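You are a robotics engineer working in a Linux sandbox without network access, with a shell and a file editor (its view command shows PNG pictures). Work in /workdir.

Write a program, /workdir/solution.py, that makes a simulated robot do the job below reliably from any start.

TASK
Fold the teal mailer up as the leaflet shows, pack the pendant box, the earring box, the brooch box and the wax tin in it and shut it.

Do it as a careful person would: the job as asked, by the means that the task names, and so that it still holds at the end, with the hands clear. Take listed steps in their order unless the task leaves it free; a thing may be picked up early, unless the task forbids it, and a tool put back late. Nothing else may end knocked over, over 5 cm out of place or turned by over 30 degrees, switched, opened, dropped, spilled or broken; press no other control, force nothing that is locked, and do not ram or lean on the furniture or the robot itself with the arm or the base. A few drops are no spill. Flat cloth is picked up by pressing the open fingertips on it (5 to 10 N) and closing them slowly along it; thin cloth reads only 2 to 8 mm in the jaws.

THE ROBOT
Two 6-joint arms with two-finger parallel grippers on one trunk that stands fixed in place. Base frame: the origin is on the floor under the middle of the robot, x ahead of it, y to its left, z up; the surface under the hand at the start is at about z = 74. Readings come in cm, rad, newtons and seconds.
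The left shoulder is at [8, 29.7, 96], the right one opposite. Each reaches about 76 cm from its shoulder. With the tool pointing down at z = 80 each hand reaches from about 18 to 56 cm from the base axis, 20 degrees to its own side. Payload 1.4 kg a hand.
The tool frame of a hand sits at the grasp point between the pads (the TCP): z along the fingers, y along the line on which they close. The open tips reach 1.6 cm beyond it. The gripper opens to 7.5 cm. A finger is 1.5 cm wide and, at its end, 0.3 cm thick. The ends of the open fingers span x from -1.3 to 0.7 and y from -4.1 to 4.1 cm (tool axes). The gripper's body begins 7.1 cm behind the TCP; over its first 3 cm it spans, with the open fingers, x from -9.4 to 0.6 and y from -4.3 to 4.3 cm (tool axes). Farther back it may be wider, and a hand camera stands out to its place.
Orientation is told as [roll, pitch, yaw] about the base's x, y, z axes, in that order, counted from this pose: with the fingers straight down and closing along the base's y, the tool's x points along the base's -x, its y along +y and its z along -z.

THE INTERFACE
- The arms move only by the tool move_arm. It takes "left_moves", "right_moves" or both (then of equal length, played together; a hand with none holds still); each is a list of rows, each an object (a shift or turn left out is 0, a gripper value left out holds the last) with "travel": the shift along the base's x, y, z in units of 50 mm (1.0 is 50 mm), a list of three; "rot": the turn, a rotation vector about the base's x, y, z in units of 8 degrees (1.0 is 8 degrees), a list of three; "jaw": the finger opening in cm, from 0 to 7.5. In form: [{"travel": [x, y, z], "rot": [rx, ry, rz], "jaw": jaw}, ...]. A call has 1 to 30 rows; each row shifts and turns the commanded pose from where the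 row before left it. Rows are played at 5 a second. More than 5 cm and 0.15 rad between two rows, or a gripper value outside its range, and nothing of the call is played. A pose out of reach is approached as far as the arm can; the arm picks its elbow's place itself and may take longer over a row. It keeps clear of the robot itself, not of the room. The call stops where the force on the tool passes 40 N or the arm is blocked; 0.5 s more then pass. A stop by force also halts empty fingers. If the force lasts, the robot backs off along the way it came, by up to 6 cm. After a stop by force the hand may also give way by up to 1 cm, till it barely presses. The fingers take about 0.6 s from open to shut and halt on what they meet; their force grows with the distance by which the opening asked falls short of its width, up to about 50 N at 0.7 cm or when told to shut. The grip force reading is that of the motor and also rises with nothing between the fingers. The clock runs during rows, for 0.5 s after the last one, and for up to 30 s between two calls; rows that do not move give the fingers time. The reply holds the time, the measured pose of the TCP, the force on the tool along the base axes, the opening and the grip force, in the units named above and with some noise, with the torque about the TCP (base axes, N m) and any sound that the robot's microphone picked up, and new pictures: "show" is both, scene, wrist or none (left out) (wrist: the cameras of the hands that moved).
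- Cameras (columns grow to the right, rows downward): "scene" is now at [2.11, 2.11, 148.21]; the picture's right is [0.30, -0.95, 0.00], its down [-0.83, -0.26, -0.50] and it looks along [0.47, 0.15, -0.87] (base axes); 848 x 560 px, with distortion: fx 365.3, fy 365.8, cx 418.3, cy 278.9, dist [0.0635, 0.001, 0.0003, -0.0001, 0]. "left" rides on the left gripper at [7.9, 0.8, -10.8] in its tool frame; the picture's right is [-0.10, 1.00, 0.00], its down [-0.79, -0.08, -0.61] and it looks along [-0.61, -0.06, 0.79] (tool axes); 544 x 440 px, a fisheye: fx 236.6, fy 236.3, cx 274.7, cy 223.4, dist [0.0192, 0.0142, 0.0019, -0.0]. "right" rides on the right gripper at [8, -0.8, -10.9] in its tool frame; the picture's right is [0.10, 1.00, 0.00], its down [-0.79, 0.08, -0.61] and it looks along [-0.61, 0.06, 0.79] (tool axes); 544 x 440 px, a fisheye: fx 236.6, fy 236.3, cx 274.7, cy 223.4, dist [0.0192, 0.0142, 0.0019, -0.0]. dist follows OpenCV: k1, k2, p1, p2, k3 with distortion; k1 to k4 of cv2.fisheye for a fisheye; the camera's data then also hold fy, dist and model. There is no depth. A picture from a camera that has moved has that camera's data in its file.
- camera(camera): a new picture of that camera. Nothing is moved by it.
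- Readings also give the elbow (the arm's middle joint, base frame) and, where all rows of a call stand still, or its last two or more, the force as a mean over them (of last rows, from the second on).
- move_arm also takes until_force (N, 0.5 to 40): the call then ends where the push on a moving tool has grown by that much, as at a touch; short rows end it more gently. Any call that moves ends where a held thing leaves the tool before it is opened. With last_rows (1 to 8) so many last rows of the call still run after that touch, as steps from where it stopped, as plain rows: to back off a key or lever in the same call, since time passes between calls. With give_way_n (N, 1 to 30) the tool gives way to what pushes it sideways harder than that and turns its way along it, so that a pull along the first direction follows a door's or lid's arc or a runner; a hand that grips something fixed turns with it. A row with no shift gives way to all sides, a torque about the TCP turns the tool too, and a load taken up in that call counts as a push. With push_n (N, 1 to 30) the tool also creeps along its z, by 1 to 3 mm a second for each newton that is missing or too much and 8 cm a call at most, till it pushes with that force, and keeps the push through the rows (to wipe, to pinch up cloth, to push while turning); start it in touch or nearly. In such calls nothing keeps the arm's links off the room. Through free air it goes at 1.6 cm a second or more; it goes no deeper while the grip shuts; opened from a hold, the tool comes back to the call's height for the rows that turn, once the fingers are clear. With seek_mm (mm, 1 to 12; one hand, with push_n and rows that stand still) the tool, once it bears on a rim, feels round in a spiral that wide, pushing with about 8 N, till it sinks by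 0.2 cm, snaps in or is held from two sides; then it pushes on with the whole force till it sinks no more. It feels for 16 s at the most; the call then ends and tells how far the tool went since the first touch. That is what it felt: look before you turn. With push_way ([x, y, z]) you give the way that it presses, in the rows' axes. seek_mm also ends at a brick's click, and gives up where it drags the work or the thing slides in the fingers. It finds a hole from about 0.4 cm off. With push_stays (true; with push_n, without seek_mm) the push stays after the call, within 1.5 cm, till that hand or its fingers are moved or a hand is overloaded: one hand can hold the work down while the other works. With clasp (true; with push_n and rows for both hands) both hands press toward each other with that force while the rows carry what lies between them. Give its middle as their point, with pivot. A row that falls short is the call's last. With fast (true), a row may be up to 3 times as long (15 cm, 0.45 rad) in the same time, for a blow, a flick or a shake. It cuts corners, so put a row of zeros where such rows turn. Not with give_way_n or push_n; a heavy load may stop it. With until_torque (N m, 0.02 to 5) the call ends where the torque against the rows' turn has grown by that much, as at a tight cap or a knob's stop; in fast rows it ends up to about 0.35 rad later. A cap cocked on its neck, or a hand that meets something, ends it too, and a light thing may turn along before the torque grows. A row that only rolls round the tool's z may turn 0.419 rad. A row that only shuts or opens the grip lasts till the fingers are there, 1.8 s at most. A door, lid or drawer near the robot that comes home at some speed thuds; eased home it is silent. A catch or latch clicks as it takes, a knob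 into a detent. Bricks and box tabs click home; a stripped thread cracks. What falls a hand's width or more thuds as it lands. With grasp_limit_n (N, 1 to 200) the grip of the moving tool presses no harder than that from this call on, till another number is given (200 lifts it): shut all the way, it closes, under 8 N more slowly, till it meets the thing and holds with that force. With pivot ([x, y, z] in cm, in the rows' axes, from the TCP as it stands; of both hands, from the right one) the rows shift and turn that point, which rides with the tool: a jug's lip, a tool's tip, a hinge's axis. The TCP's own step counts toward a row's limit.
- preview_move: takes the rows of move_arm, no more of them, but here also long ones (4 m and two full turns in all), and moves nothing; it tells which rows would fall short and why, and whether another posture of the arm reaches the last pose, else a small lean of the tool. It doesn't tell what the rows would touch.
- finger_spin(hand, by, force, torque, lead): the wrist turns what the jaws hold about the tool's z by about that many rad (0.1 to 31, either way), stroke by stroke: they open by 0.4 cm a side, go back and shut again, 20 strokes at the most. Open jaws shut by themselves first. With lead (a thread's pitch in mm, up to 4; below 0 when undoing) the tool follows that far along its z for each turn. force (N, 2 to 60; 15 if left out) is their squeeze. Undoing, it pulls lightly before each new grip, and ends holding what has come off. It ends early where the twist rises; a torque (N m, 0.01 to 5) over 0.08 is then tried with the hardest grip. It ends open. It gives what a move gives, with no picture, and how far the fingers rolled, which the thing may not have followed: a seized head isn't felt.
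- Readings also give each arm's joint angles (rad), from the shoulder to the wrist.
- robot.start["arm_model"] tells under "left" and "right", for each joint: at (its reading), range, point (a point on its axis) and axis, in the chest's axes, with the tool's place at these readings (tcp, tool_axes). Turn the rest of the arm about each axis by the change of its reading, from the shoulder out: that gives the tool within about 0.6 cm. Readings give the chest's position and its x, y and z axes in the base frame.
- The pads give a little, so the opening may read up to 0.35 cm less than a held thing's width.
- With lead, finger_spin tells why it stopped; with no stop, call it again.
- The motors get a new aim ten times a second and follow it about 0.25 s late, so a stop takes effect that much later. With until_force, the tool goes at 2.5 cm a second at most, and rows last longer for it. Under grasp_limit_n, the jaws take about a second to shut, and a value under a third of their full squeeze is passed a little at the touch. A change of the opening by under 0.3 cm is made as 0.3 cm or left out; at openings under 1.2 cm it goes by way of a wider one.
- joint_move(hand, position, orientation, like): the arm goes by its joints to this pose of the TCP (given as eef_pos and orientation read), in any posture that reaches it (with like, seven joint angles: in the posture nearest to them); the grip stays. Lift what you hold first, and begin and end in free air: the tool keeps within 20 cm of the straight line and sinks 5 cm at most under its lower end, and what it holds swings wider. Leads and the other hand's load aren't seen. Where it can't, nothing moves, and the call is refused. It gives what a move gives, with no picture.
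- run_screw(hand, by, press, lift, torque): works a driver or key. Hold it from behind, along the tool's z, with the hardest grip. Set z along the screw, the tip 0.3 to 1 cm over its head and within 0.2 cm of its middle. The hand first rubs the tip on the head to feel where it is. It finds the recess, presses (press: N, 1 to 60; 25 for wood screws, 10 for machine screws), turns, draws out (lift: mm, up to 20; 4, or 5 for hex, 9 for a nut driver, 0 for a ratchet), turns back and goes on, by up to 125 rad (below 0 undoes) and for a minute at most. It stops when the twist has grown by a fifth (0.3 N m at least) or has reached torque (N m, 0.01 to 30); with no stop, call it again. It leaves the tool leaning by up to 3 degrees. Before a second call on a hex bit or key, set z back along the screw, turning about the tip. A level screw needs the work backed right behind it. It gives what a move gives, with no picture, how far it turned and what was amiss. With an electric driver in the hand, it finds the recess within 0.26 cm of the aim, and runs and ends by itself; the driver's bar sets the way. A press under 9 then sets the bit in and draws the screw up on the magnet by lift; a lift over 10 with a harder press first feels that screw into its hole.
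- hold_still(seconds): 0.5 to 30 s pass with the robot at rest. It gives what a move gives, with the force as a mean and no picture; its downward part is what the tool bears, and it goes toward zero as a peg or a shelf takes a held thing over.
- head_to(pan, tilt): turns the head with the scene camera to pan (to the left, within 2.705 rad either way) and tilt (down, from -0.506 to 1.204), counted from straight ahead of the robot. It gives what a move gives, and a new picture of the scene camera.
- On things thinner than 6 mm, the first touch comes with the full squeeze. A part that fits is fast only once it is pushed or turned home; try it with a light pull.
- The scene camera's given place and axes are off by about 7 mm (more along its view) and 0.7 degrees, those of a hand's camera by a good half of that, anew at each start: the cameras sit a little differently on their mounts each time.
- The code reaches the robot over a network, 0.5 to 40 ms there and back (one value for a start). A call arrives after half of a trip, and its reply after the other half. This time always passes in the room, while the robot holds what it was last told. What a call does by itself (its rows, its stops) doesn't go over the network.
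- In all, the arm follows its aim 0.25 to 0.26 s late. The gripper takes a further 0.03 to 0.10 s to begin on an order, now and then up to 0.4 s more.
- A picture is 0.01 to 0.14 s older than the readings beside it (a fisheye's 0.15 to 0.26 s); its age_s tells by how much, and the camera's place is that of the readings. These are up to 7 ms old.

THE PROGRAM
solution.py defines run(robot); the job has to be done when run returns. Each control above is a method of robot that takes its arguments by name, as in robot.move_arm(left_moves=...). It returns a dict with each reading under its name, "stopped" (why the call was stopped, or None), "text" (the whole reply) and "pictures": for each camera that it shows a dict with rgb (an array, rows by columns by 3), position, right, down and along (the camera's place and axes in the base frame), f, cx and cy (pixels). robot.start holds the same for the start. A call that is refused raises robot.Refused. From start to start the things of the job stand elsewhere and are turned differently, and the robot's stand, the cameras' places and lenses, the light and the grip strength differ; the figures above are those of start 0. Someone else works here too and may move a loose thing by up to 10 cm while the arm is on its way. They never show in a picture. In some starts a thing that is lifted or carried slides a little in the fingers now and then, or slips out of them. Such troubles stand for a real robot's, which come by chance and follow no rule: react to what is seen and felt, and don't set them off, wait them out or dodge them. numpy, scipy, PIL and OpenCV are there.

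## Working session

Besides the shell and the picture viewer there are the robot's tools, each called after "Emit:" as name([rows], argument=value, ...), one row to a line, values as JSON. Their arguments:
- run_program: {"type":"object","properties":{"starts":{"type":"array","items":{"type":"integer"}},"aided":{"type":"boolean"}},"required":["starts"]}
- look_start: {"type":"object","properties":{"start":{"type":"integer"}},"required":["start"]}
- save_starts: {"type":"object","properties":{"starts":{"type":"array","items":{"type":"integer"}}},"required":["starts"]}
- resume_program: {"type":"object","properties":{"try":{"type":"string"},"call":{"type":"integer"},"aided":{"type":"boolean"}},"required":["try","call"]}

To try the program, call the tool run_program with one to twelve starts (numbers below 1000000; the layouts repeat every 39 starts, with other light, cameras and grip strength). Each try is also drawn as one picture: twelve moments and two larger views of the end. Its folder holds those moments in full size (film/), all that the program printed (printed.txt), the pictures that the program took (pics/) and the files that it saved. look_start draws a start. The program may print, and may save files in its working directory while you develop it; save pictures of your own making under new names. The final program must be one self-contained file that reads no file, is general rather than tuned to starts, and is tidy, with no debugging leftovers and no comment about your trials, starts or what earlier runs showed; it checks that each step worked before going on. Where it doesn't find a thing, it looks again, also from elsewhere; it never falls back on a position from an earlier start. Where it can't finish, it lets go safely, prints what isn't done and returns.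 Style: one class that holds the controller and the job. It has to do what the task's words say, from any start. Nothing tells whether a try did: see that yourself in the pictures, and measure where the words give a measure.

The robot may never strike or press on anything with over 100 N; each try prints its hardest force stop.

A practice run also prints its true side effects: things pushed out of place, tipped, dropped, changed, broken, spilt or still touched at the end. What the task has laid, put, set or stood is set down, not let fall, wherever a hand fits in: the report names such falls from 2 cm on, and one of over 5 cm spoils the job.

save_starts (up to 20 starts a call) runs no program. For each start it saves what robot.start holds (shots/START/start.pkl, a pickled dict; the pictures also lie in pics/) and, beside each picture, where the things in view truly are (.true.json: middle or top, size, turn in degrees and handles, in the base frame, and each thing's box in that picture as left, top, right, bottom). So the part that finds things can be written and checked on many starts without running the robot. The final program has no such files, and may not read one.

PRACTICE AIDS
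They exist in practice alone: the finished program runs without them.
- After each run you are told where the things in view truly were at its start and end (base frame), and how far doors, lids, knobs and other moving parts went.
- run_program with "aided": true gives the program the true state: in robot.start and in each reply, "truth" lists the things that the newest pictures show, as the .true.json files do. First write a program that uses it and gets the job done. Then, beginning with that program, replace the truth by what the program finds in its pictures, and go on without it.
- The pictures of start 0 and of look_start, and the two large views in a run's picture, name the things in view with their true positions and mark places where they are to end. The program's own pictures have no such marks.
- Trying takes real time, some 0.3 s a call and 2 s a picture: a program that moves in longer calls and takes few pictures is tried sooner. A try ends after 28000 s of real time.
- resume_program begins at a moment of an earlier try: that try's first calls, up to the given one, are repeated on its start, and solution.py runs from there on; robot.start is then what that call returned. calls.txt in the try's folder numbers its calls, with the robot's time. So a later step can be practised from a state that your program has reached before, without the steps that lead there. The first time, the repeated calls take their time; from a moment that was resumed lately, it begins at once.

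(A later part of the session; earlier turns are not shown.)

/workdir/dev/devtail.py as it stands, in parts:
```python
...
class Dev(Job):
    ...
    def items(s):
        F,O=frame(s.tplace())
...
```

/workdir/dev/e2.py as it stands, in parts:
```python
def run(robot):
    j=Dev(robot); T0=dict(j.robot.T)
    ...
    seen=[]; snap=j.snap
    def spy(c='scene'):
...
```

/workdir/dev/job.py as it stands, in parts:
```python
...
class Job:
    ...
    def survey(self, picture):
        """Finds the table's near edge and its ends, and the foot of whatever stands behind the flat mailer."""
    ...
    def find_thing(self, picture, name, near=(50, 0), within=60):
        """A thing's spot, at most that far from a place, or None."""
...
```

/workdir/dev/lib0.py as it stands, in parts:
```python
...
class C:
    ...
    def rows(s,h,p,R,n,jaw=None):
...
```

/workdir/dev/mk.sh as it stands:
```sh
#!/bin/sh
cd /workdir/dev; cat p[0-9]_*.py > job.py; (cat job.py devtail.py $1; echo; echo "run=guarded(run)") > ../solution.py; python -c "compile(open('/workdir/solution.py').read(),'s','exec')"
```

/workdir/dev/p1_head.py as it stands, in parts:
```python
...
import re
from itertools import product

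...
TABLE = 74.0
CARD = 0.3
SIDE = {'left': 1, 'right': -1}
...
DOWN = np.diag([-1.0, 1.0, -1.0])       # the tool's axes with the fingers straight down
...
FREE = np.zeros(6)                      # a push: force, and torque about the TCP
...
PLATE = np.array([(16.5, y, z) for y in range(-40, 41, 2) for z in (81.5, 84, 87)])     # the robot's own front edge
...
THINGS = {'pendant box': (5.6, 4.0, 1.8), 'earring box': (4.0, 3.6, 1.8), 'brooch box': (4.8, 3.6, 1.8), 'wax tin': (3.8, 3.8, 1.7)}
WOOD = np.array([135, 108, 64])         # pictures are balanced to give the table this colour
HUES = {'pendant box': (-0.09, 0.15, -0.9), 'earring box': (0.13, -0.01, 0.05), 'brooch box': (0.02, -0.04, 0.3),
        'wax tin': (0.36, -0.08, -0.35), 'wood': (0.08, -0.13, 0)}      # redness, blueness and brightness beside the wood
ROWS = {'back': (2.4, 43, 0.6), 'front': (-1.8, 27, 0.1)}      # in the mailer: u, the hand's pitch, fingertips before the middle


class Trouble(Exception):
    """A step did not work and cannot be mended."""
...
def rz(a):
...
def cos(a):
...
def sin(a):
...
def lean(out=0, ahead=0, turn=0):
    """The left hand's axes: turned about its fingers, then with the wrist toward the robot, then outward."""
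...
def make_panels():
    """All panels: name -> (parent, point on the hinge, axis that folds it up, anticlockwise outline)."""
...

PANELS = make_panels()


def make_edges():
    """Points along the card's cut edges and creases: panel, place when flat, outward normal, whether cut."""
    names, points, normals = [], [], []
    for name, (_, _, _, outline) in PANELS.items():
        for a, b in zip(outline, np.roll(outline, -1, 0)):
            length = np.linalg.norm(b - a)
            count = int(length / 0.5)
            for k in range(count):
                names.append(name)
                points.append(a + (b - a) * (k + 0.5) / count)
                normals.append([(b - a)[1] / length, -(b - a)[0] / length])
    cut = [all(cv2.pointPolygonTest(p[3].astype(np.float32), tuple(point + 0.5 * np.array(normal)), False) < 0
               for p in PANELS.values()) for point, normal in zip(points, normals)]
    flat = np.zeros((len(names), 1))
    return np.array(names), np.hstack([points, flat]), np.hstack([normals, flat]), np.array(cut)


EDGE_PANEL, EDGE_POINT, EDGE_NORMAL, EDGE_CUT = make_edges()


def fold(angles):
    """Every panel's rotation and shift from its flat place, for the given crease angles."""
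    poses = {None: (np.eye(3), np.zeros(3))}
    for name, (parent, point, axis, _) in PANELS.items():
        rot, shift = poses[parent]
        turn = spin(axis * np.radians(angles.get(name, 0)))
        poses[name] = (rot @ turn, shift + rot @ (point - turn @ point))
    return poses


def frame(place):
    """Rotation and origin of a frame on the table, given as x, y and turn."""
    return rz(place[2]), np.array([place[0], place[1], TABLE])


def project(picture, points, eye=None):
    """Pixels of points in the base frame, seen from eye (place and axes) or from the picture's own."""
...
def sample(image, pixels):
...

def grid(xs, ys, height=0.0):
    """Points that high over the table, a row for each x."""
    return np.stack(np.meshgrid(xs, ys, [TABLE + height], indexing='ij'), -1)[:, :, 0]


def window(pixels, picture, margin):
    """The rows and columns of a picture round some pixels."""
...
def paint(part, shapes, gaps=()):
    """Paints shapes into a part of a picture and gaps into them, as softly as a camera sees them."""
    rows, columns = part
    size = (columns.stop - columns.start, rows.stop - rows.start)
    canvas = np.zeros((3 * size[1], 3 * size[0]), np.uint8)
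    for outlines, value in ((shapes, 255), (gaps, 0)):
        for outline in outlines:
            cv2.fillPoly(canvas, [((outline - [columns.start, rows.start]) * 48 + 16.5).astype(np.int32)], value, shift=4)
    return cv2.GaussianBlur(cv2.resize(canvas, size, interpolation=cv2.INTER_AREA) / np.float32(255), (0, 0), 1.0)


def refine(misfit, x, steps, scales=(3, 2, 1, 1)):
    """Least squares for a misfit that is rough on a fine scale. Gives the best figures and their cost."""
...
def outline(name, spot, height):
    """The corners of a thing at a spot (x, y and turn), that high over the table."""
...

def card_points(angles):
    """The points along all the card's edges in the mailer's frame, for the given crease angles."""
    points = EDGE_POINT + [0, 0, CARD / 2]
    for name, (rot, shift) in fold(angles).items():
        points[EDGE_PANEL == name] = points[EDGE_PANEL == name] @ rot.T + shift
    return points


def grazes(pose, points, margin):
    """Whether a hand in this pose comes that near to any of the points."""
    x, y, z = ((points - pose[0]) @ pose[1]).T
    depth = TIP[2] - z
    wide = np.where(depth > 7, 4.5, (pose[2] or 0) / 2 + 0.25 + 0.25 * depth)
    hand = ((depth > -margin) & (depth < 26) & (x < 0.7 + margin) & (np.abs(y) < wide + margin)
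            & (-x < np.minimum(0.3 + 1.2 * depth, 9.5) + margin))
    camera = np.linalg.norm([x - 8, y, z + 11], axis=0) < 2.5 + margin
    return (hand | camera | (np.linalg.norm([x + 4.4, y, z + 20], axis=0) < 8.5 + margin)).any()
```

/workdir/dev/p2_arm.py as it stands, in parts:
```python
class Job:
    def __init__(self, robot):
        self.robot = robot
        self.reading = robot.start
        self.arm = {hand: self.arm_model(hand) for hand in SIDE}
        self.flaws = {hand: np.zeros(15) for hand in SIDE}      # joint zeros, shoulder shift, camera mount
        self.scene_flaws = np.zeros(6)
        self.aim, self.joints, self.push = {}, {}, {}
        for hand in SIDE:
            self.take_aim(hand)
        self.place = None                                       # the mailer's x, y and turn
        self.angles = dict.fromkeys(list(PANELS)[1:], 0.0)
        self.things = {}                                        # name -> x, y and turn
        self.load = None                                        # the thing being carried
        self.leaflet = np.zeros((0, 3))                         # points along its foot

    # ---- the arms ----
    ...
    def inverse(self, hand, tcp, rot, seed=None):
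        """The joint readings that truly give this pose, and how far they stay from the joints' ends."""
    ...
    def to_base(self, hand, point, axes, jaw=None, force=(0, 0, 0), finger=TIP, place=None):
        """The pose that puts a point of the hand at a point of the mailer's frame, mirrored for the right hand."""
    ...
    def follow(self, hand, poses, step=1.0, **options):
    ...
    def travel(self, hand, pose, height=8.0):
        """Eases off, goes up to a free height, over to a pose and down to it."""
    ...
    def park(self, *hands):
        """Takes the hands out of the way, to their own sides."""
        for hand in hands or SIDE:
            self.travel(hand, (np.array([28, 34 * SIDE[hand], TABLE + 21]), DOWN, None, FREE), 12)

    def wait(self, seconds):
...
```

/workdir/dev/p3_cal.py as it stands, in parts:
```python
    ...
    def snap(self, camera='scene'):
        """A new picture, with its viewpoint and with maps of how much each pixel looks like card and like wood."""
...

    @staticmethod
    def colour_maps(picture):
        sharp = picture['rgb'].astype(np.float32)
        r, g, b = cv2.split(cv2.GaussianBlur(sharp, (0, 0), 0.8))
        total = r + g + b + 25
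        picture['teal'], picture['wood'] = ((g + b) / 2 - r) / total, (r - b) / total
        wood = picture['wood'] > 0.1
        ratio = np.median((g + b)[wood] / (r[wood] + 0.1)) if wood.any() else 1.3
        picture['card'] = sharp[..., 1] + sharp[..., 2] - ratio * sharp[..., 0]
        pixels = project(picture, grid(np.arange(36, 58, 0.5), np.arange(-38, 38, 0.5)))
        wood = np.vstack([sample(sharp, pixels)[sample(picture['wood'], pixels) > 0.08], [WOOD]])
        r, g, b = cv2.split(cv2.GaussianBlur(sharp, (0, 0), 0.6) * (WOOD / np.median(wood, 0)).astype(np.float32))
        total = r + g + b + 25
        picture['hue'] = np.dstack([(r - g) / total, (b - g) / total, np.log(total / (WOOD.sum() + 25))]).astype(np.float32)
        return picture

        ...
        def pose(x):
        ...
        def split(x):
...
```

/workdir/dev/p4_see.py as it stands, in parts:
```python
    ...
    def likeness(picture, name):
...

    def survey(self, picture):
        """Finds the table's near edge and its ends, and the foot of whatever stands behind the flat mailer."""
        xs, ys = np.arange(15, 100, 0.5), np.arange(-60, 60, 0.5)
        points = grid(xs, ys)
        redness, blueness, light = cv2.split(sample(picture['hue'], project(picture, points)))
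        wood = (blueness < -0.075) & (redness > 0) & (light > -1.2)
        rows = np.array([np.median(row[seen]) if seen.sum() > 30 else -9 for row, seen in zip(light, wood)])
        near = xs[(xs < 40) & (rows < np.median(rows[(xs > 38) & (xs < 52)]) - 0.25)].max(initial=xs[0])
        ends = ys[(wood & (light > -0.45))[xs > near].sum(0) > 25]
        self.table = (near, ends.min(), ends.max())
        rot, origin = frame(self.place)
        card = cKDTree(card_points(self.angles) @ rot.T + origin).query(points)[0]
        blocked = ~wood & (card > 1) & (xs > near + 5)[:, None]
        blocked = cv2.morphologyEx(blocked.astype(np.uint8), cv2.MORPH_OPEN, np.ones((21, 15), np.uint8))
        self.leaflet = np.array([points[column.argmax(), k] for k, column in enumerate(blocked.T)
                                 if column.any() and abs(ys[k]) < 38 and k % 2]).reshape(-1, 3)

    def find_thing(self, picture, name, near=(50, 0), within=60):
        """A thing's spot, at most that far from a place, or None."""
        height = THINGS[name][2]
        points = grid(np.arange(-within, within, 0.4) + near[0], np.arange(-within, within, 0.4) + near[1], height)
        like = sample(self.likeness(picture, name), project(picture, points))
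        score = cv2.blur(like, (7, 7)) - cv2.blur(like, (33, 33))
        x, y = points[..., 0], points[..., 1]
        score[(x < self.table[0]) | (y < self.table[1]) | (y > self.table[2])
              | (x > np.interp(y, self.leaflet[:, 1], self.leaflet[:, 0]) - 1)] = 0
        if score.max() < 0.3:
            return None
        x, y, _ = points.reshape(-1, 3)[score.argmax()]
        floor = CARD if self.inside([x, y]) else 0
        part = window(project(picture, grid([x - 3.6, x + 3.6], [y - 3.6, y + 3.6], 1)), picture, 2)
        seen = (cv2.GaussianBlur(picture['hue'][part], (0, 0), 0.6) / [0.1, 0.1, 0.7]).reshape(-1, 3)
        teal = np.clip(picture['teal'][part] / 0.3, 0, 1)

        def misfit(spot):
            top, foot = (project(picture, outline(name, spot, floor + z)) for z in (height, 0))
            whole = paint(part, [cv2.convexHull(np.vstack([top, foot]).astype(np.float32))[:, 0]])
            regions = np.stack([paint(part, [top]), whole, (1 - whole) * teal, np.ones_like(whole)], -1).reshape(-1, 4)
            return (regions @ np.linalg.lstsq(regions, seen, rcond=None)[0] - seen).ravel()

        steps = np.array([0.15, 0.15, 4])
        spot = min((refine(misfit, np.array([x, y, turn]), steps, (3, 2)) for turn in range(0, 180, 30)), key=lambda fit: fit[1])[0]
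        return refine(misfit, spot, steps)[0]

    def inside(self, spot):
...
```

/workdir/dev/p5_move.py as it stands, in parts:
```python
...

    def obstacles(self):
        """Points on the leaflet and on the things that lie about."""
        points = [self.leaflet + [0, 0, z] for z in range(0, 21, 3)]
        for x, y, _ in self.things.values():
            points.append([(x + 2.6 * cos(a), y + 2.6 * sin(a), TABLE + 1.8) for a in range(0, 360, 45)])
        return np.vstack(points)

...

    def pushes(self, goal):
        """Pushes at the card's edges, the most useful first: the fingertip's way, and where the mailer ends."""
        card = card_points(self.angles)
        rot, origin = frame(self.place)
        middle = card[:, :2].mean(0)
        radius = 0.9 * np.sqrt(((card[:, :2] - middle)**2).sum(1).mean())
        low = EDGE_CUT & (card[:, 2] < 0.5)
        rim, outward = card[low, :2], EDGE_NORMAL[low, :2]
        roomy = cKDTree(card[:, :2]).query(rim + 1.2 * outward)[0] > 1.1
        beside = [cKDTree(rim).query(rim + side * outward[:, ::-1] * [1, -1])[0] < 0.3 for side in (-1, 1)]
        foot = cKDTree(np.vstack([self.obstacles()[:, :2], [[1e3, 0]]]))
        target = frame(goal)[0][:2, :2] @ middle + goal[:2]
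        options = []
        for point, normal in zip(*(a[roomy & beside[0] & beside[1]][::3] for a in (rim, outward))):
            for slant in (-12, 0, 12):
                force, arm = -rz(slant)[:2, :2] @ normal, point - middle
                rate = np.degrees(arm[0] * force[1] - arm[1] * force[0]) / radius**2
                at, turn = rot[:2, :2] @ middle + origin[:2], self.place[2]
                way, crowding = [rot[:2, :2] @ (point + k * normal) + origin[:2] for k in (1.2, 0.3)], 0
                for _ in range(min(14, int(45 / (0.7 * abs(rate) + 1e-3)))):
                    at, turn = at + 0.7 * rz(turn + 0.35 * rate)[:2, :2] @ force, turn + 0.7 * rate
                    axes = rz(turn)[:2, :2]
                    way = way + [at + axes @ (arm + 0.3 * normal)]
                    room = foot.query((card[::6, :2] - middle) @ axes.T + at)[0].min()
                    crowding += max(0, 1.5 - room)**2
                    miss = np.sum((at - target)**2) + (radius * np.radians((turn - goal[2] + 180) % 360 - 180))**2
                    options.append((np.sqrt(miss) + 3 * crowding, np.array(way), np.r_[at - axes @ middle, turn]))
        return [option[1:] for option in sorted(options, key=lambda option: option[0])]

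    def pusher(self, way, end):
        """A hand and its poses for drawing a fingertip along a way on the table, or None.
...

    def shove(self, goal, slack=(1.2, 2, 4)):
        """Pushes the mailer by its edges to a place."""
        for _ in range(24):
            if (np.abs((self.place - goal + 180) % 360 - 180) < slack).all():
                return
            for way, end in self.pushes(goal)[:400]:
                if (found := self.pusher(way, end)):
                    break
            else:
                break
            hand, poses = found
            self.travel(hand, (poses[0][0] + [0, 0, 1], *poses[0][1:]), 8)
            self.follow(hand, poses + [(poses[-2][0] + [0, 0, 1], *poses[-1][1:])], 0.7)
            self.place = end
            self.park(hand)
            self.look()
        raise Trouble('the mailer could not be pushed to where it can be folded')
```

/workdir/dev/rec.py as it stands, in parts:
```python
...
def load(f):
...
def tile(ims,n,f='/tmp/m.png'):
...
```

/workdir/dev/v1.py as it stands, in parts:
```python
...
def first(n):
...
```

View /tmp/m.png

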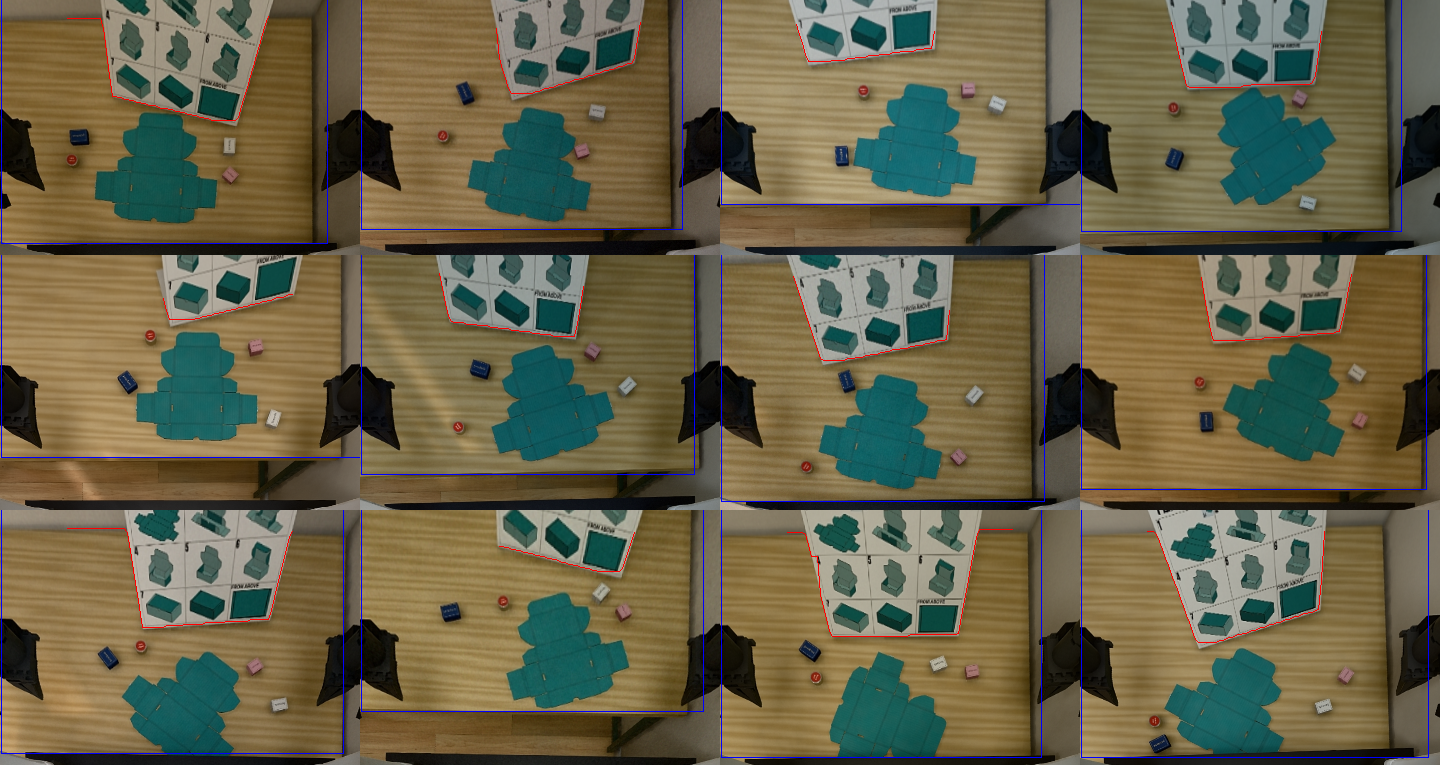

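```bash
cd /workdir/dev; python - <<'E'
s=open('p3_cal.py').read()
a=s.index("        r, g, b = cv2.split(cv2.GaussianBlur(sharp, (0, 0), 0.6)"); b=s.index("        return picture",a)
s=s[:a]+"        picture['balanced'] = sharp * (WOOD / np.median(wood, 0)).astype(np.float32)\n"+s[b:]
open('p3_cal.py','w').write(s)
s=open('p1_head.py').read()
s=s.replace('''def grid(''','''def hues(colours, blur):
    """Redness, blueness and brightness of balanced colours."""
    r, g, b = cv2.split(cv2.GaussianBlur(colours, (0, 0), blur))
    total = r + g + b + 25
    return (r - g) / total, (b - g) / total, np.log(total / np.float32(WOOD.sum() + 25))


def grid(''')
s=s.replace(''', 'wood': (0.08, -0.13, 0)}      # redness, blueness and brightness beside the wood''','}')
open('p1_head.py','w').write(s)
s=open('p4_see.py').read()
a=s.index("    @staticmethod\n    def likeness"); b=s.index("    def survey")
s=s[:a]+s[b:]
s=s.replace("cv2.split(sample(picture['hue'], project(picture, points)))","hues(sample(picture['balanced'], project(picture, points)), 0.5)")
s=s.replace('''        ends = ys[(wood & (light > -0.45))[xs > near].sum(0) > 25]
        self.table = (near, ends.min(), ends.max())
''','''        grey = np.percentile(blueness[(xs > near + 2) & (xs < 85)], 20, axis=0) > -0.11
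        self.table = (near, ys[grey & (ys < -32)].max(initial=ys[0]), ys[grey & (ys > 32)].min(initial=ys[-1]))
''')
s=s.replace('''        like = sample(self.likeness(picture, name), project(picture, points))
        score = cv2.blur(like, (7, 7)) - cv2.blur(like, (33, 33))
''','''        seen = np.dstack(hues(sample(picture['balanced'], project(picture, points)), 1.5))
        like = np.exp(-0.5 * (((seen - HUES[name]) / [0.07, 0.045, 0.35])**2).sum(2))
        score = cv2.blur(like, (5, 5)) - 1.5 * cv2.blur(like, (33, 33))
''')
s=s.replace('''(cv2.GaussianBlur(picture['hue'][part], (0, 0), 0.6) / [0.1, 0.1, 0.7]).reshape(-1, 3)''','''cv2.GaussianBlur(picture['balanced'][part], (0, 0), 0.6).reshape(-1, 3) @ [[1, 0, 0.2], [-1, -1, 0.2], [0, 1, 0.2]]''')
s=s.replace("np.array([points[column.argmax(), k] for","np.array([points[column.argmax() - 2, k] for")
open('p4_see.py','w').write(s)
E
./mk.sh e2.py; python -W ignore v3.py
```

```text
0 [ 19.5 -46.5  59.5] [ 0.1  0.  -0.5] [-0.2 -0.2 -1.1] [-0.2 -0.2  0.7] [0.2 0.1 0. ] 0.3
1 [ 23.5 -45.   59.5] [-1.  -0.3  0.8] [ 0.1  0.  -0.7] [ 0. -0.  1.] [-0.1  0.2  0. ] 0.2
2 [ 32.  -49.   59.5] [-0.7 -0.2 -0.9] [ 0.1 -0.3 -0.2] [-0.1 -0.2  0.9] [ 0.2 -0.2  0. ] 0.3
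3 [ 23.  -44.   59.5] [ 0.2  0.1 -1.4] [ 0.  -0.1 -0. ] [-0.2  0.  -0.2] [0.2 0.1 0. ] 0.2
4 [ 32.5 -54.   59.5] [ 0.   0.  -0.7] [-0.  -0.1  1.4] [-0.1 -0.   0.1] [0.1 0.  0. ] 0.2
5 [ 27.  -53.   59.5] [-0.2  0.1  1. ] [ 0.1  0.1 -1.5] [0.1 0.  0. ] [-0.2 -0.   0. ] 0.3
6 [ 18.  -45.   59.5] [-0.7 -0.3 -0.6] [-0.2 -0.1 -1.9] [-0.  -0.2 -1. ] [0. 0. 0.] 0.3
7 [ 22.  -60.   59.5] [-0.1  0.1 -0.6] [-0.1 -0.3 -0.7] [ 0.1 -0.3 -0.9] [0.  0.1 0. ] 0.2
8 [ 19.  -55.5  59.5] [-0.1  0.1  1. ] [ 0.2  0.1 -3.3] [ 0.2 -0.1  1. ] [-0.   0.2  0. ] 0.3
9 [ 33.  -51.   59.5] [-0.   0.1  1.1] [ 0.1 -0.1 -0. ] [-0.  -0.1 -1.7] [ 0.1 -0.   0. ] 0.2
10 [ 18.  -45.5  59.5] [0.2 0.  0.4] [-0.1 -0.2 -0.2] [-0.1 -0.1 -0.3] [ 0.1 -0.   0. ] 0.2
17 [ 19.  -44.5  59.5] [ 0.   0.1 -0.5] [-0.2 -0.3 -0.3] [-0.3 -0.1 -0.7] [ 0.1 -0.   0. ] 0.3
```

```bash
cd /workdir/dev; cat > v4.py <<'E'
from rec import *
ims=[]
for n in (1,2,6,0):
    j,P,d=load(f'062_start{n}/rec_parked'); m=d['all']['teal mailer']; p=P[2]
    F,O=frame([*m['centre'][:2],m['yaw']+90]); F2,O2=frame(j.place); j.survey(p); k='pendant box'
    T=d['all'][k]; c=F2@F.T@(np.array(T['centre'])-O)+O2; yaw=T['yaw']+j.place[2]-m['yaw']-90; s=j.find_thing(p,k)
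    x,y=project(p,c).astype(int)-22; im=cv2.resize(np.clip(p['balanced'][y:y+44,x:x+44]*1.5,0,255).astype(np.uint8),None,fx=8,fy=8,interpolation=cv2.INTER_CUBIC)
    for sp,col in((s,(255,0,0)),([*c[:2],yaw],(0,255,0))):
        for z in(0,1.8): cv2.polylines(im,[((project(p,outline(k,sp,z))-[x,y]+.5)*8).astype(np.int32)],True,col)
    ims.append(im)
tile(ims,4)
E
python -W ignore v4.py
```

```text
(no output)
```

View /tmp/m.png

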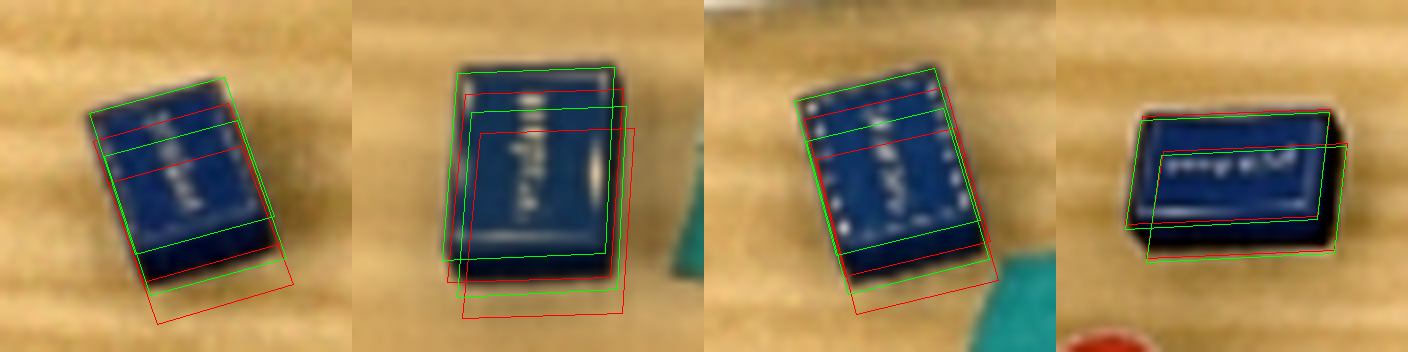

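```bash
cd /workdir/dev; python - <<'E'
s=open('p1_head.py').read()
a=s.index("def make_edges():"); b=s.index("def fold(angles):")
s=s[:a]+'''def make_edges():
    """Short pieces of the card's cut edges and creases: panel, middle when flat, half run, outward normal, whether cut."""
    panels, points, runs = [], [], []
    for number, (_, _, _, outline) in enumerate(PANELS.values()):
        for a, b in zip(outline, np.roll(outline, -1, 0)):
            count = max(1, int(np.linalg.norm(b - a) / 0.5))
            for k in range(count):
                panels.append(number)
                points.append([*(a + (b - a) * (k + 0.5) / count), 0])
                runs.append([*((b - a) / count / 2), 0])
    normals = np.cross(runs, [0, 0, 1]) / np.linalg.norm(runs, axis=1)[:, None]
    return np.array(panels), np.array(points), np.array(runs), normals, panel_at(points + 0.5 * normals) < 0


def make_plan():
    """The flat card as a map with a pixel for each mm, which holds the panels' numbers."""
    plan = np.full((600, 600), -1, np.int16)
    for number, (_, _, _, outline) in enumerate(PANELS.values()):
        cv2.fillPoly(plan, [np.round(10 * outline + 300).astype(np.int32)], number)
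    return plan


def panel_at(points):
    u, v = np.moveaxis(np.clip(10 * points[..., :2] + 300.5, 0, 599).astype(int), -1, 0)
    return PLAN[v, u]


PANELS = make_panels()
CREASES = list(PANELS)[1:]
PLAN = make_plan()
EDGE_PANEL, EDGE_POINT, EDGE_RUN, EDGE_NORMAL, EDGE_CUT = make_edges()


'''+s[b:]
s=s.replace("PANELS = make_panels()\n\n\ndef make_edges","def make_edges")
a=s.index("def card_points(angles):"); b=s.index("def grazes(")
s=s[:a]+'''def lay_out(angles, place):
    """The rotations and shifts that take the flat panels to where they are in the base frame."""
    rot, origin = frame(place)
    rots, shifts = zip(*list(fold(angles).values())[1:])
    return rot @ np.array(rots), np.array(shifts) @ rot.T + origin


def card_points(angles, place):
    """The points along all the card's edges in the base frame."""
    rots, shifts = lay_out(angles, place)
    return np.einsum('nij,nj->ni', rots[EDGE_PANEL], EDGE_POINT + [0, 0, CARD / 2]) + shifts[EDGE_PANEL]


def draw_card(picture, part, rots, shifts):
    """The mailer as it would look in a part of a picture: its faces are teal, its cut edges are not."""
    rot, shift = rots[EDGE_PANEL], shifts[EDGE_PANEL]
    corners = np.stack([EDGE_POINT + k * EDGE_RUN + [0, 0, z] for k, z in ((-1, 0), (1, 0), (1, CARD), (-1, CARD))], 1)
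    corners = corners @ rot.transpose(0, 2, 1) + shift[:, None]
    pixels = project(picture, corners)
    faces = [pixels[EDGE_PANEL == number, k] for number in range(len(PANELS)) for k in (0, 3)]
    eye, middle, normal = picture['eye'][0], corners.mean(1), np.einsum('nij,nj->ni', rot, EDGE_NORMAL)
    shown = EDGE_CUT & (((eye - middle) * normal).sum(1) > 0)
    start, end = ((points - shifts[:, None]) @ rots - [0, 0, CARD / 2] for points in ((middle + 0.1 * normal)[shown], eye))
    through = start[..., 2:] / (start[..., 2:] - end[..., 2:])
    shown[shown] = ~((through[..., 0] > 0) & (through[..., 0] < 1)
                     & (panel_at(start + through * (end - start)) == np.arange(len(PANELS))[:, None])).any(0)
    return paint(part, faces, pixels[shown])


'''+s[b:]
s=s.replace('''    for outlines, value in ((shapes, 255), (gaps, 0)):
        for outline in outlines:
            cv2.fillPoly(canvas, [((outline - [columns.start, rows.start]) * 48 + 16.5).astype(np.int32)], value, shift=4)
''','''    for outlines, value in [(shape[None], 255) for shape in shapes] + [(gaps, 0)] * (len(gaps) > 0):
        cv2.fillPoly(canvas, ((outlines - [columns.start, rows.start]) * 48 + 16.5).astype(np.int32), value, shift=4)
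''')
s=s.replace('''ROWS = {'back': (2.4, 43, 0.6), 'front': (-1.8, 27, 0.1)}      # in the mailer: u, the hand's pitch, fingertips before the middle
''','''# Where the things go, in their order: u, v, the hand's pitch, and how far before the thing's middle the fingertips are.
SLOTS = {'wax tin': (2.4, 3.2, 43, 0.6), 'brooch box': (2.4, -3.2, 43, 0.6),
         'pendant box': (-1.8, 2.7, 27, 0.1), 'earring box': (-1.8, -3.5, 27, 0.1)}
BENCH = np.array([42.0, 0.0, 0.0])      # the place where both hands reach all round the mailer
''')
open('p1_head.py','w').write(s)

s=open('p2_arm.py').read()
s=s.replace("dict.fromkeys(list(PANELS)[1:], 0.0)","dict.fromkeys(CREASES, 0.0)")
s=s.replace('''        self.load = None                                        # the thing being carried
        self.leaflet = np.zeros((0, 3))                         # points along its foot
''','''        self.load = None                                        # the hand that carries a thing, and where it took it
        self.latched = set()                                    # the sides whose tab has clicked home
        self.table = None                                       # its near edge, right end and left end
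        self.leaflet = np.zeros((0, 3))                         # points along its foot
        self.backdrop = {}                                      # camera -> where it sees teal that is not the mailer
''')
s=s.replace("TABLE + 21]), DOWN, None, FREE), 12)","TABLE + 21]), DOWN, 0, FREE), 12)")
open('p2_arm.py','w').write(s)

s=open('p4_see.py').read()
s=s.replace('''        rot, origin = frame(self.place)
        card = cKDTree(card_points(self.angles) @ rot.T + origin).query(points)[0]
''','''        card = cKDTree(card_points(self.angles, self.place)).query(points)[0]
''')
s=s.replace("def misfit(spot):","def misfit(spot, lid=1):").replace("np.stack([paint(part, [top]), whole,","np.stack([lid * paint(part, [top]), whole,")
s=s.replace('''        spot = min((refine(misfit, np.array([x, y, turn]), steps, (3, 2)) for turn in range(0, 180, 30)), key=lambda fit: fit[1])[0]
        return refine(misfit, spot, steps)[0]
''','''        fits = [refine(lambda spot: misfit(spot, 0), np.array([x, y, turn]), steps, (3, 2, 1)) for turn in range(0, 180, 30)]
        return refine(misfit, min(fits, key=lambda fit: fit[1])[0], steps, (1, 1))[0]
''')
s+='''
    def evidence(self, picture):
        """The part of a picture round the mailer, how teal each pixel is there, and whether it can be trusted."""
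        redness, blueness, light = hues(picture['balanced'], 0.6)
        teal = np.clip((0.06 - redness) / 0.34, 0, 1)
        card = card_points(self.angles, self.place)
        if picture['camera'] not in self.backdrop:
            whole = tuple(slice(0, size) for size in teal.shape)
            drawn = draw_card(picture, whole, *lay_out(self.angles, self.place))
            other = (cv2.blur(teal, (3, 3)) > 0.5) & (cv2.dilate(drawn, np.ones((9, 9))) < 0.1)
            self.backdrop[picture['camera']] = cv2.dilate(other.astype(np.uint8), np.ones((11, 11)))
        strange = (redness > -0.17) & ((light < -0.75) | (redness > 0.2) | (blueness > 0.03))
        strange = cv2.dilate(cv2.morphologyEx(strange.astype(np.uint8), cv2.MORPH_OPEN, np.ones((6, 6))), np.ones((7, 7)))
        part = window(project(picture, np.vstack([card, card_points({}, self.place)])), picture, 35)
        return part, teal[part], (strange + self.backdrop[picture['camera']] == 0)[part]

    def fit_card(self, pictures):
        """Fits the mailer's place and its creases' angles, starting from what is expected. Tells whether they match."""
        views = [(picture, *self.evidence(picture)) for picture in pictures]
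        expected = np.r_[self.place, list(self.angles.values())]
        spread = np.r_[3, 3, 10, np.full(len(CREASES), 12)]

        def misfit(x):
            panels = lay_out(dict(zip(CREASES, x[3:])), x[:3])
            return np.concatenate([(draw_card(picture, part, *panels) - teal)[trusted] for picture, part, teal, trusted in views]
                                  + [(x - expected) / spread])

        x = expected
        steps = np.r_[0.12, 0.12, 0.5, [0.7 if name in ('back', 'lid') else 2.5 for name in CREASES]]
        for _ in range(2):
            for k, unit in enumerate(np.eye(len(x))):
                shifts = spread[k] * np.array([-2, -1, -0.4, 0.4, 1, 2]) if k < 3 else np.arange(0, 100, 12) - x[k]
                x = min([x] + [x + shift * unit for shift in shifts], key=lambda trial: (misfit(trial)**2).sum())
            x, cost = refine(misfit, x, steps, (3, 1.5, 1))
        self.place, self.angles = x[:3], dict(zip(CREASES, x[3:]))
        self.misfit = cost / sum((teal * trusted).sum() for _, _, teal, trusted in views)
        return self.misfit < 0.15

    def look(self):
        """Looks at the mailer and the things with all cameras. The hands are parked."""
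        for _ in range(4):
            self.wait(0.5)
            pictures = [self.snap(camera) for camera in ('scene', *SIDE)]
            if self.fit_card(pictures):
                break
        else:
            raise Trouble('the mailer cannot be made out')
        if not self.packed:
            self.things = {}
            for picture in pictures:
                self.notice(picture)

    def notice(self, picture):
        for name in THINGS.keys() - self.things.keys():
            if (spot := self.find_thing(picture, name)) is not None:
                self.things[name] = spot

    def search(self):
        """Looks for missing things from other places over the table."""
        for hand, (x, y, turn) in product(SIDE, ((28, 16, 0), (46, 28, -35), (36, 36, 50))):
            if len(self.things) < len(THINGS):
                self.travel(hand, self.to_base(hand, [x, y, 22], rz(turn) @ lean(0, 15), 7.5, place=(0, 0, 0)), 22)
                self.wait(0.5)
                self.notice(self.snap(hand))
                self.notice(self.snap())
                self.park(hand)
'''
open('p4_see.py','w').write(s)
s=open('p2_arm.py').read()
s=s.replace("        self.latched = set() ","        self.packed = False\n        self.latched = set() ")
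open('p2_arm.py','w').write(s)

s=open('p5_move.py').read()
a=s.index("    def obstacles(self):"); b=s.index("    def pushes(self")
s=s[:a]+'''    def obstacles(self, but=None):
        """Points on the leaflet, on a wall at the table's ends and on the things that lie about."""
        points = [self.leaflet + [0, 0, z] for z in range(0, 21, 3)]
        points += [grid(np.arange(15, 80, 2), self.table[1:], z).reshape(-1, 3) for z in range(0, 31, 3)]
        for name, spot in self.things.items():
            if name != but:
                corners = outline(name, spot, THINGS[name][2])
                points += [corners + (np.roll(corners, 1, 0) - corners) * k for k in (0, 0.25, 0.5, 0.75)]
        return np.vstack(points)

    def can_reach(self, hand, pose, obstacles, margin=1.2):
        wrist = pose[0] - 20 * pose[1][:, 2]
        return (np.linalg.norm(wrist - self.arm[hand]['point'][1]) < 58 and not grazes(pose, obstacles, margin)
                and not grazes(pose, PLATE, 2.5) and self.inverse(hand, *pose[:2])[1] > 0.06)

'''+s[b:]
s=s.replace('''        card = card_points(self.angles)
        rot, origin = frame(self.place)
        middle''','''        card = card_points(self.angles, (0, 0, 0)) - [0, 0, TABLE]
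        rot, origin = frame(self.place)
        middle''')
s=s.replace("foot = cKDTree(np.vstack([self.obstacles()[:, :2], [[1e3, 0]]]))","foot = cKDTree(np.unique(self.obstacles()[:, :2], axis=0))")
s=s.replace('''                    options.append((np.sqrt(miss) + 3 * crowding, np.array(way), np.r_[at - axes @ middle, turn]))
''','''                    if min(way[0][0], way[-1][0]) > max(self.table[0] + 1.5, 21):
                        options.append((np.sqrt(miss) + 3 * crowding, np.array(way), np.r_[at - axes @ middle, turn]))
''')
s=s.replace('''        card = card_points(self.angles)
        raised = [card[card[:, 2] > 0.5] @ rot.T + origin for rot, origin in (frame(self.place), frame(end))]
''','''        raised = [card[card[:, 2] > TABLE + 0.5] for card in (card_points(self.angles, place) for place in (self.place, end))]
''')
a=s.index("    def shove(self")
s=s[:a]+'''    def shove(self, goal):
        """Gives the mailer one push toward a place."""
        for way, end in self.pushes(goal)[:600]:
            if (found := self.pusher(way, end)):
                hand, poses = found
                self.travel(hand, (poses[0][0] + [0, 0, 1], *poses[0][1:]), 8)
                self.follow(hand, poses + [(poses[-2][0] + [0, 0, 1], *poses[-1][1:])], 0.7)
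                self.place = end
                return
        raise Trouble('no hand reaches an edge to push at')

    def flat_goal(self):
        """The place nearest to the bench where the flat mailer keeps clear of the leaflet."""
        foot = cKDTree(self.leaflet)
        places = sorted(product(np.arange(30, 41, 0.5), range(-6, 7, 2), range(-12, 13, 4)),
                        key=lambda place: np.linalg.norm((place - BENCH) * [1, 1.5, 0.6]))
        clear = (place for place in places if (card := card_points({}, place))[:, 0].max() < self.leaflet[:, 0].min() - 2
                 or (np.interp(card[:, 1], *self.leaflet.T[1::-1]) - card[:, 0]).min() > 2)
        return np.array(next(clear, (30, 0, 0)), float)

    def lies_at(self, goal, slack=(1.2, 2, 4)):
        return (np.abs((self.place - goal + 180) % 360 - 180) < slack).all()
'''
s=s.replace('''        foot = cKDTree(self.leaflet)
''','').replace('''        clear = (place for place in places if (card := card_points({}, place))[:, 0].max() < self.leaflet[:, 0].min() - 2
                 or (np.interp(card[:, 1], *self.leaflet.T[1::-1]) - card[:, 0]).min() > 2)
        return np.array(next(clear, (30, 0, 0)), float)
''','''        for place in places:
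            x, y, _ = card_points({}, place).T
            if (self.beyond(y) - x).min() > 2:
                break
        return np.array(place, float)
''').replace('''                break
        return np.array(place, float)
''','''                return np.array(place, float)
        return np.array([30.0, 0, 0])
''')
open('p5_move.py','w').write(s)
s=open('p4_see.py').read()
s=s.replace('''        score[(x < self.table[0]) | (y < self.table[1]) | (y > self.table[2])
              | (x > np.interp(y, self.leaflet[:, 1], self.leaflet[:, 0]) - 1)] = 0
''','''        score[(x < self.table[0]) | (x > self.beyond(y) - 1) | (y < self.table[1]) | (y > self.table[2])] = 0
''')
s=s.replace('''        self.leaflet = np.array([points[column.argmax() - 2, k] for k, column in enumerate(blocked.T)
                                 if column.any() and abs(ys[k]) < 38 and k % 2]).reshape(-1, 3)
''','''        blocked[-1] = 1
        self.leaflet = points[blocked.argmax(0) - 2, np.arange(len(ys))][np.abs(ys) < 38][::2]

    def beyond(self, y):
        """The x up to which the table is free."""
        return np.interp(y, self.leaflet[:, 1], self.leaflet[:, 0])
''')
open('p4_see.py','w').write(s)
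E
cat > p7_pack.py <<'E'

    # ---- moving the things ----

    @staticmethod
    def span(name, turn):
        """A thing's width between jaws that head that far off its long side."""
        length, width, _ = THINGS[name]
        return length if abs(sin(turn)) > 0.7 else width

    @staticmethod
    def clasp(spot, grip, height, jaw=None):
        """The pose with the jaws across a thing at a spot, with that thing so far off the table.

        A grip is the hand's heading from the thing's long side, its pitch, and how far the fingertips stay before the middle.
        """
        turn, pitch, before = grip
        rot, origin = frame(np.add(spot, [0, 0, turn]))
        axes = rot @ lean(0, pitch)
        return origin + rot @ [-before, 0, height + 0.4] - axes @ [0.7, 0, 1.6], axes, jaw, FREE

    def can_grip(self, hand, name, spot, grip):
        card = card_points(self.angles, self.place)
        obstacles = np.vstack([self.obstacles(name), card[card[:, 2] > TABLE + 0.6]])
        return all(self.can_reach(hand, self.clasp(spot, grip, height, self.span(name, grip[0]) + 2), obstacles, 0.6)
                   for height in (0, 3))

    def packing_grip(self, name, spot):
        """The hand and the grip with which a thing can go from a spot straight into its slot, or None."""
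        hand = 'left' if spot[1] > 0 else 'right'
        for turn in np.array([0, -30, 30]) - spot[2] if name == 'wax tin' else (90, -90):
            grip = (turn, *SLOTS[name][2:])
            if cos(spot[2] + turn) > 0.5 and self.can_grip(hand, name, spot, grip):
                return hand, grip
        return None

    def elbow_room(self):
        """The outline of the table's part that the mailer and the hands still need."""
        if len(self.latched) == 2:
            points = card_points(self.angles, self.place) * [1, 2, 1] - [0, self.place[1], 0]
        else:
            goal = self.flat if self.angles['back'] < 60 else BENCH
            way = (goal - self.place + 180) % 360 - 180
            points = np.vstack([card_points(self.angles, self.place + k * way) for k in np.linspace(0, 1, 6)]
                               + [grid(place[0] + np.array([-8, 8]), place[1] + np.array([-23, 23])).reshape(-1, 3) for place in (goal, BENCH)])
        return cv2.convexHull(points[:, :2].astype(np.float32))

    def is_ready(self, name, spot, room, margin=3.0):
        """Whether a thing at a spot is out of the way, and handy for packing."""
        return (spot[0] < 55 and cv2.pointPolygonTest(room, tuple(map(float, spot[:2])), True) < -margin
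                and self.packing_grip(name, spot) is not None)

    def free_spots(self, name, hand):
        """Spots on the hand's side where a thing would be ready, and would leave the others so; the handiest first."""
        room, was = self.elbow_room(), self.things[name]
        others = [other for other, spot in self.things.items() if other != name and self.is_ready(other, spot, room)]
        best = (BENCH[0] + 2.5 * SLOTS[name][0], 31)
        for x, y in sorted(product(range(28, 54, 2), range(27, 47, 2)), key=lambda point: np.hypot(*np.subtract(point, best))):
            spot = np.array([x, y * SIDE[hand], 90.0])
            if x > self.table[0] + 4.5 and all(np.hypot(*(spot - at)[:2]) > 8.5 for other, at in self.things.items() if other != name):
                self.things[name] = spot
                fits = self.is_ready(name, spot, room, 5) and all(self.is_ready(other, self.things[other], room) for other in others)
                self.things[name] = was
                if fits:
                    yield spot

    def pick(self, hand, name, grip):
        """Looks at a thing from close by, takes it and lifts it a little. Gives the spot where it lay."""
        width = self.span(name, grip[0])
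        wide = min(7.5, width + 2.2)
        self.travel(hand, self.clasp(self.things[name], grip, 3, wide), 8)
        self.wait(0.5)
        was, spot = self.things[name], self.find_thing(self.snap(hand), name, self.things[name], 12)
        if spot is None or np.hypot(*(spot - was)[:2]) > 1.5:
            raise Trouble(f'the {name} is not where it was')
        spot[2] = was[2] if name == 'wax tin' else was[2] + (spot[2] - was[2] + 45) % 90 - 45
        self.follow(hand, [self.clasp(spot, grip, 2.5), self.clasp(spot, grip, 0)], 0.8)
        self.follow(hand, [self.clasp(spot, grip, 0, 0)] * 6, grasp_limit_n=18)
        if abs(self.reading[f'{hand}_finger_gap'] - width) > 0.7:
            raise Trouble(f'the jaws missed the {name}')
        self.load = hand, self.clasp(spot, grip, 0)
        self.follow(hand, [self.clasp(spot, grip, 2.4)])
        return spot

    def set_down(self, hand, name, spot, grip, floor=0.0):
        self.follow(hand, [self.clasp(spot, grip, floor - 0.05)], 0.8)
        self.load, self.things[name] = None, spot
        jaw = self.reading[f'{hand}_finger_gap'] + 0.9
        self.follow(hand, [self.clasp(spot, grip, floor, jaw)] * 3 + [self.clasp(spot, grip, 3)], 1.2, grasp_limit_n=200)

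    def set_aside(self, name):
        """Moves a thing to a spot where it is ready for packing."""
        spot = self.things[name]
        for hand in sorted(SIDE, key=lambda hand: -SIDE[hand] * spot[1]):
            away = spot[:2] - self.arm[hand]['point'][0][:2]
            ahead = np.degrees(np.arctan2(away[1], away[0])) - spot[2]
            turns = ahead + np.array([0, -30, 30, -60, 60, -90, 90]) if name == 'wax tin' else sorted((0, 90, 180, 270), key=lambda turn: -cos(turn - ahead))
            grips = [(turn + twist, pitch, 0) for twist in (0, -10, 10, -20, 20) for turn in turns for pitch in (20, 30, 10, 38, 0, 44, 49)]
            grips = list(islice((grip for grip in grips if self.can_grip(hand, name, spot, grip)), 6))
            for goal, grip, swing in product(islice(self.free_spots(name, hand), 6), grips, (0, -35, 35, 180, 145, 215)):
                goal = goal + [0, 0, -spot[2] * 0 + swing]
                if name == 'wax tin':
                    goal[2] = swing - grip[0]
                if (abs((goal[2] - spot[2] + 180) % 360 - 180) < 140 and abs((goal[2] + grip[0] + 180) % 360 - 180) < 95
                        and self.packing_grip(name, goal) and self.can_grip(hand, name, goal, grip)):
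                    self.pick(hand, name, grip)
                    self.follow(hand, [self.clasp(goal, grip, 2.4)], 2)
                    return self.set_down(hand, name, goal, grip)
        raise Trouble(f'no hand can move the {name}')

    def pack(self, name):
        """Carries a thing over the side wall and sets it down in its slot."""
        hand, grip = self.packing_grip(name, self.things[name])
        self.pick(hand, name, grip)
        u, v = SLOTS[name][:2]
        rot, origin = frame(self.place)
        gate, over, slot = (np.r_[(origin + rot @ [*point, 0])[:2], self.place[2] - grip[0]]
                            for point in ((-3, 20 * SIDE[hand]), (u - 0.6, v), (u, v)))
        self.follow(hand, [self.clasp(gate, grip, 2.4), self.clasp(gate, grip, 6.6), self.clasp(over, grip, 6.6), self.clasp(slot, grip, 4)], 2)
        self.set_down(hand, name, slot, grip, CARD)
        self.follow(hand, [self.clasp(over, grip, 7), self.clasp(gate, grip, 7)], 2)
E
sed -i 's/^from itertools import product/from itertools import islice, product/' p1_head.py
python - <<'E'
s=open('/workdir/dev/p6_fold.py').read()
print(s.count('self.note'))
E
```

```text
13
```

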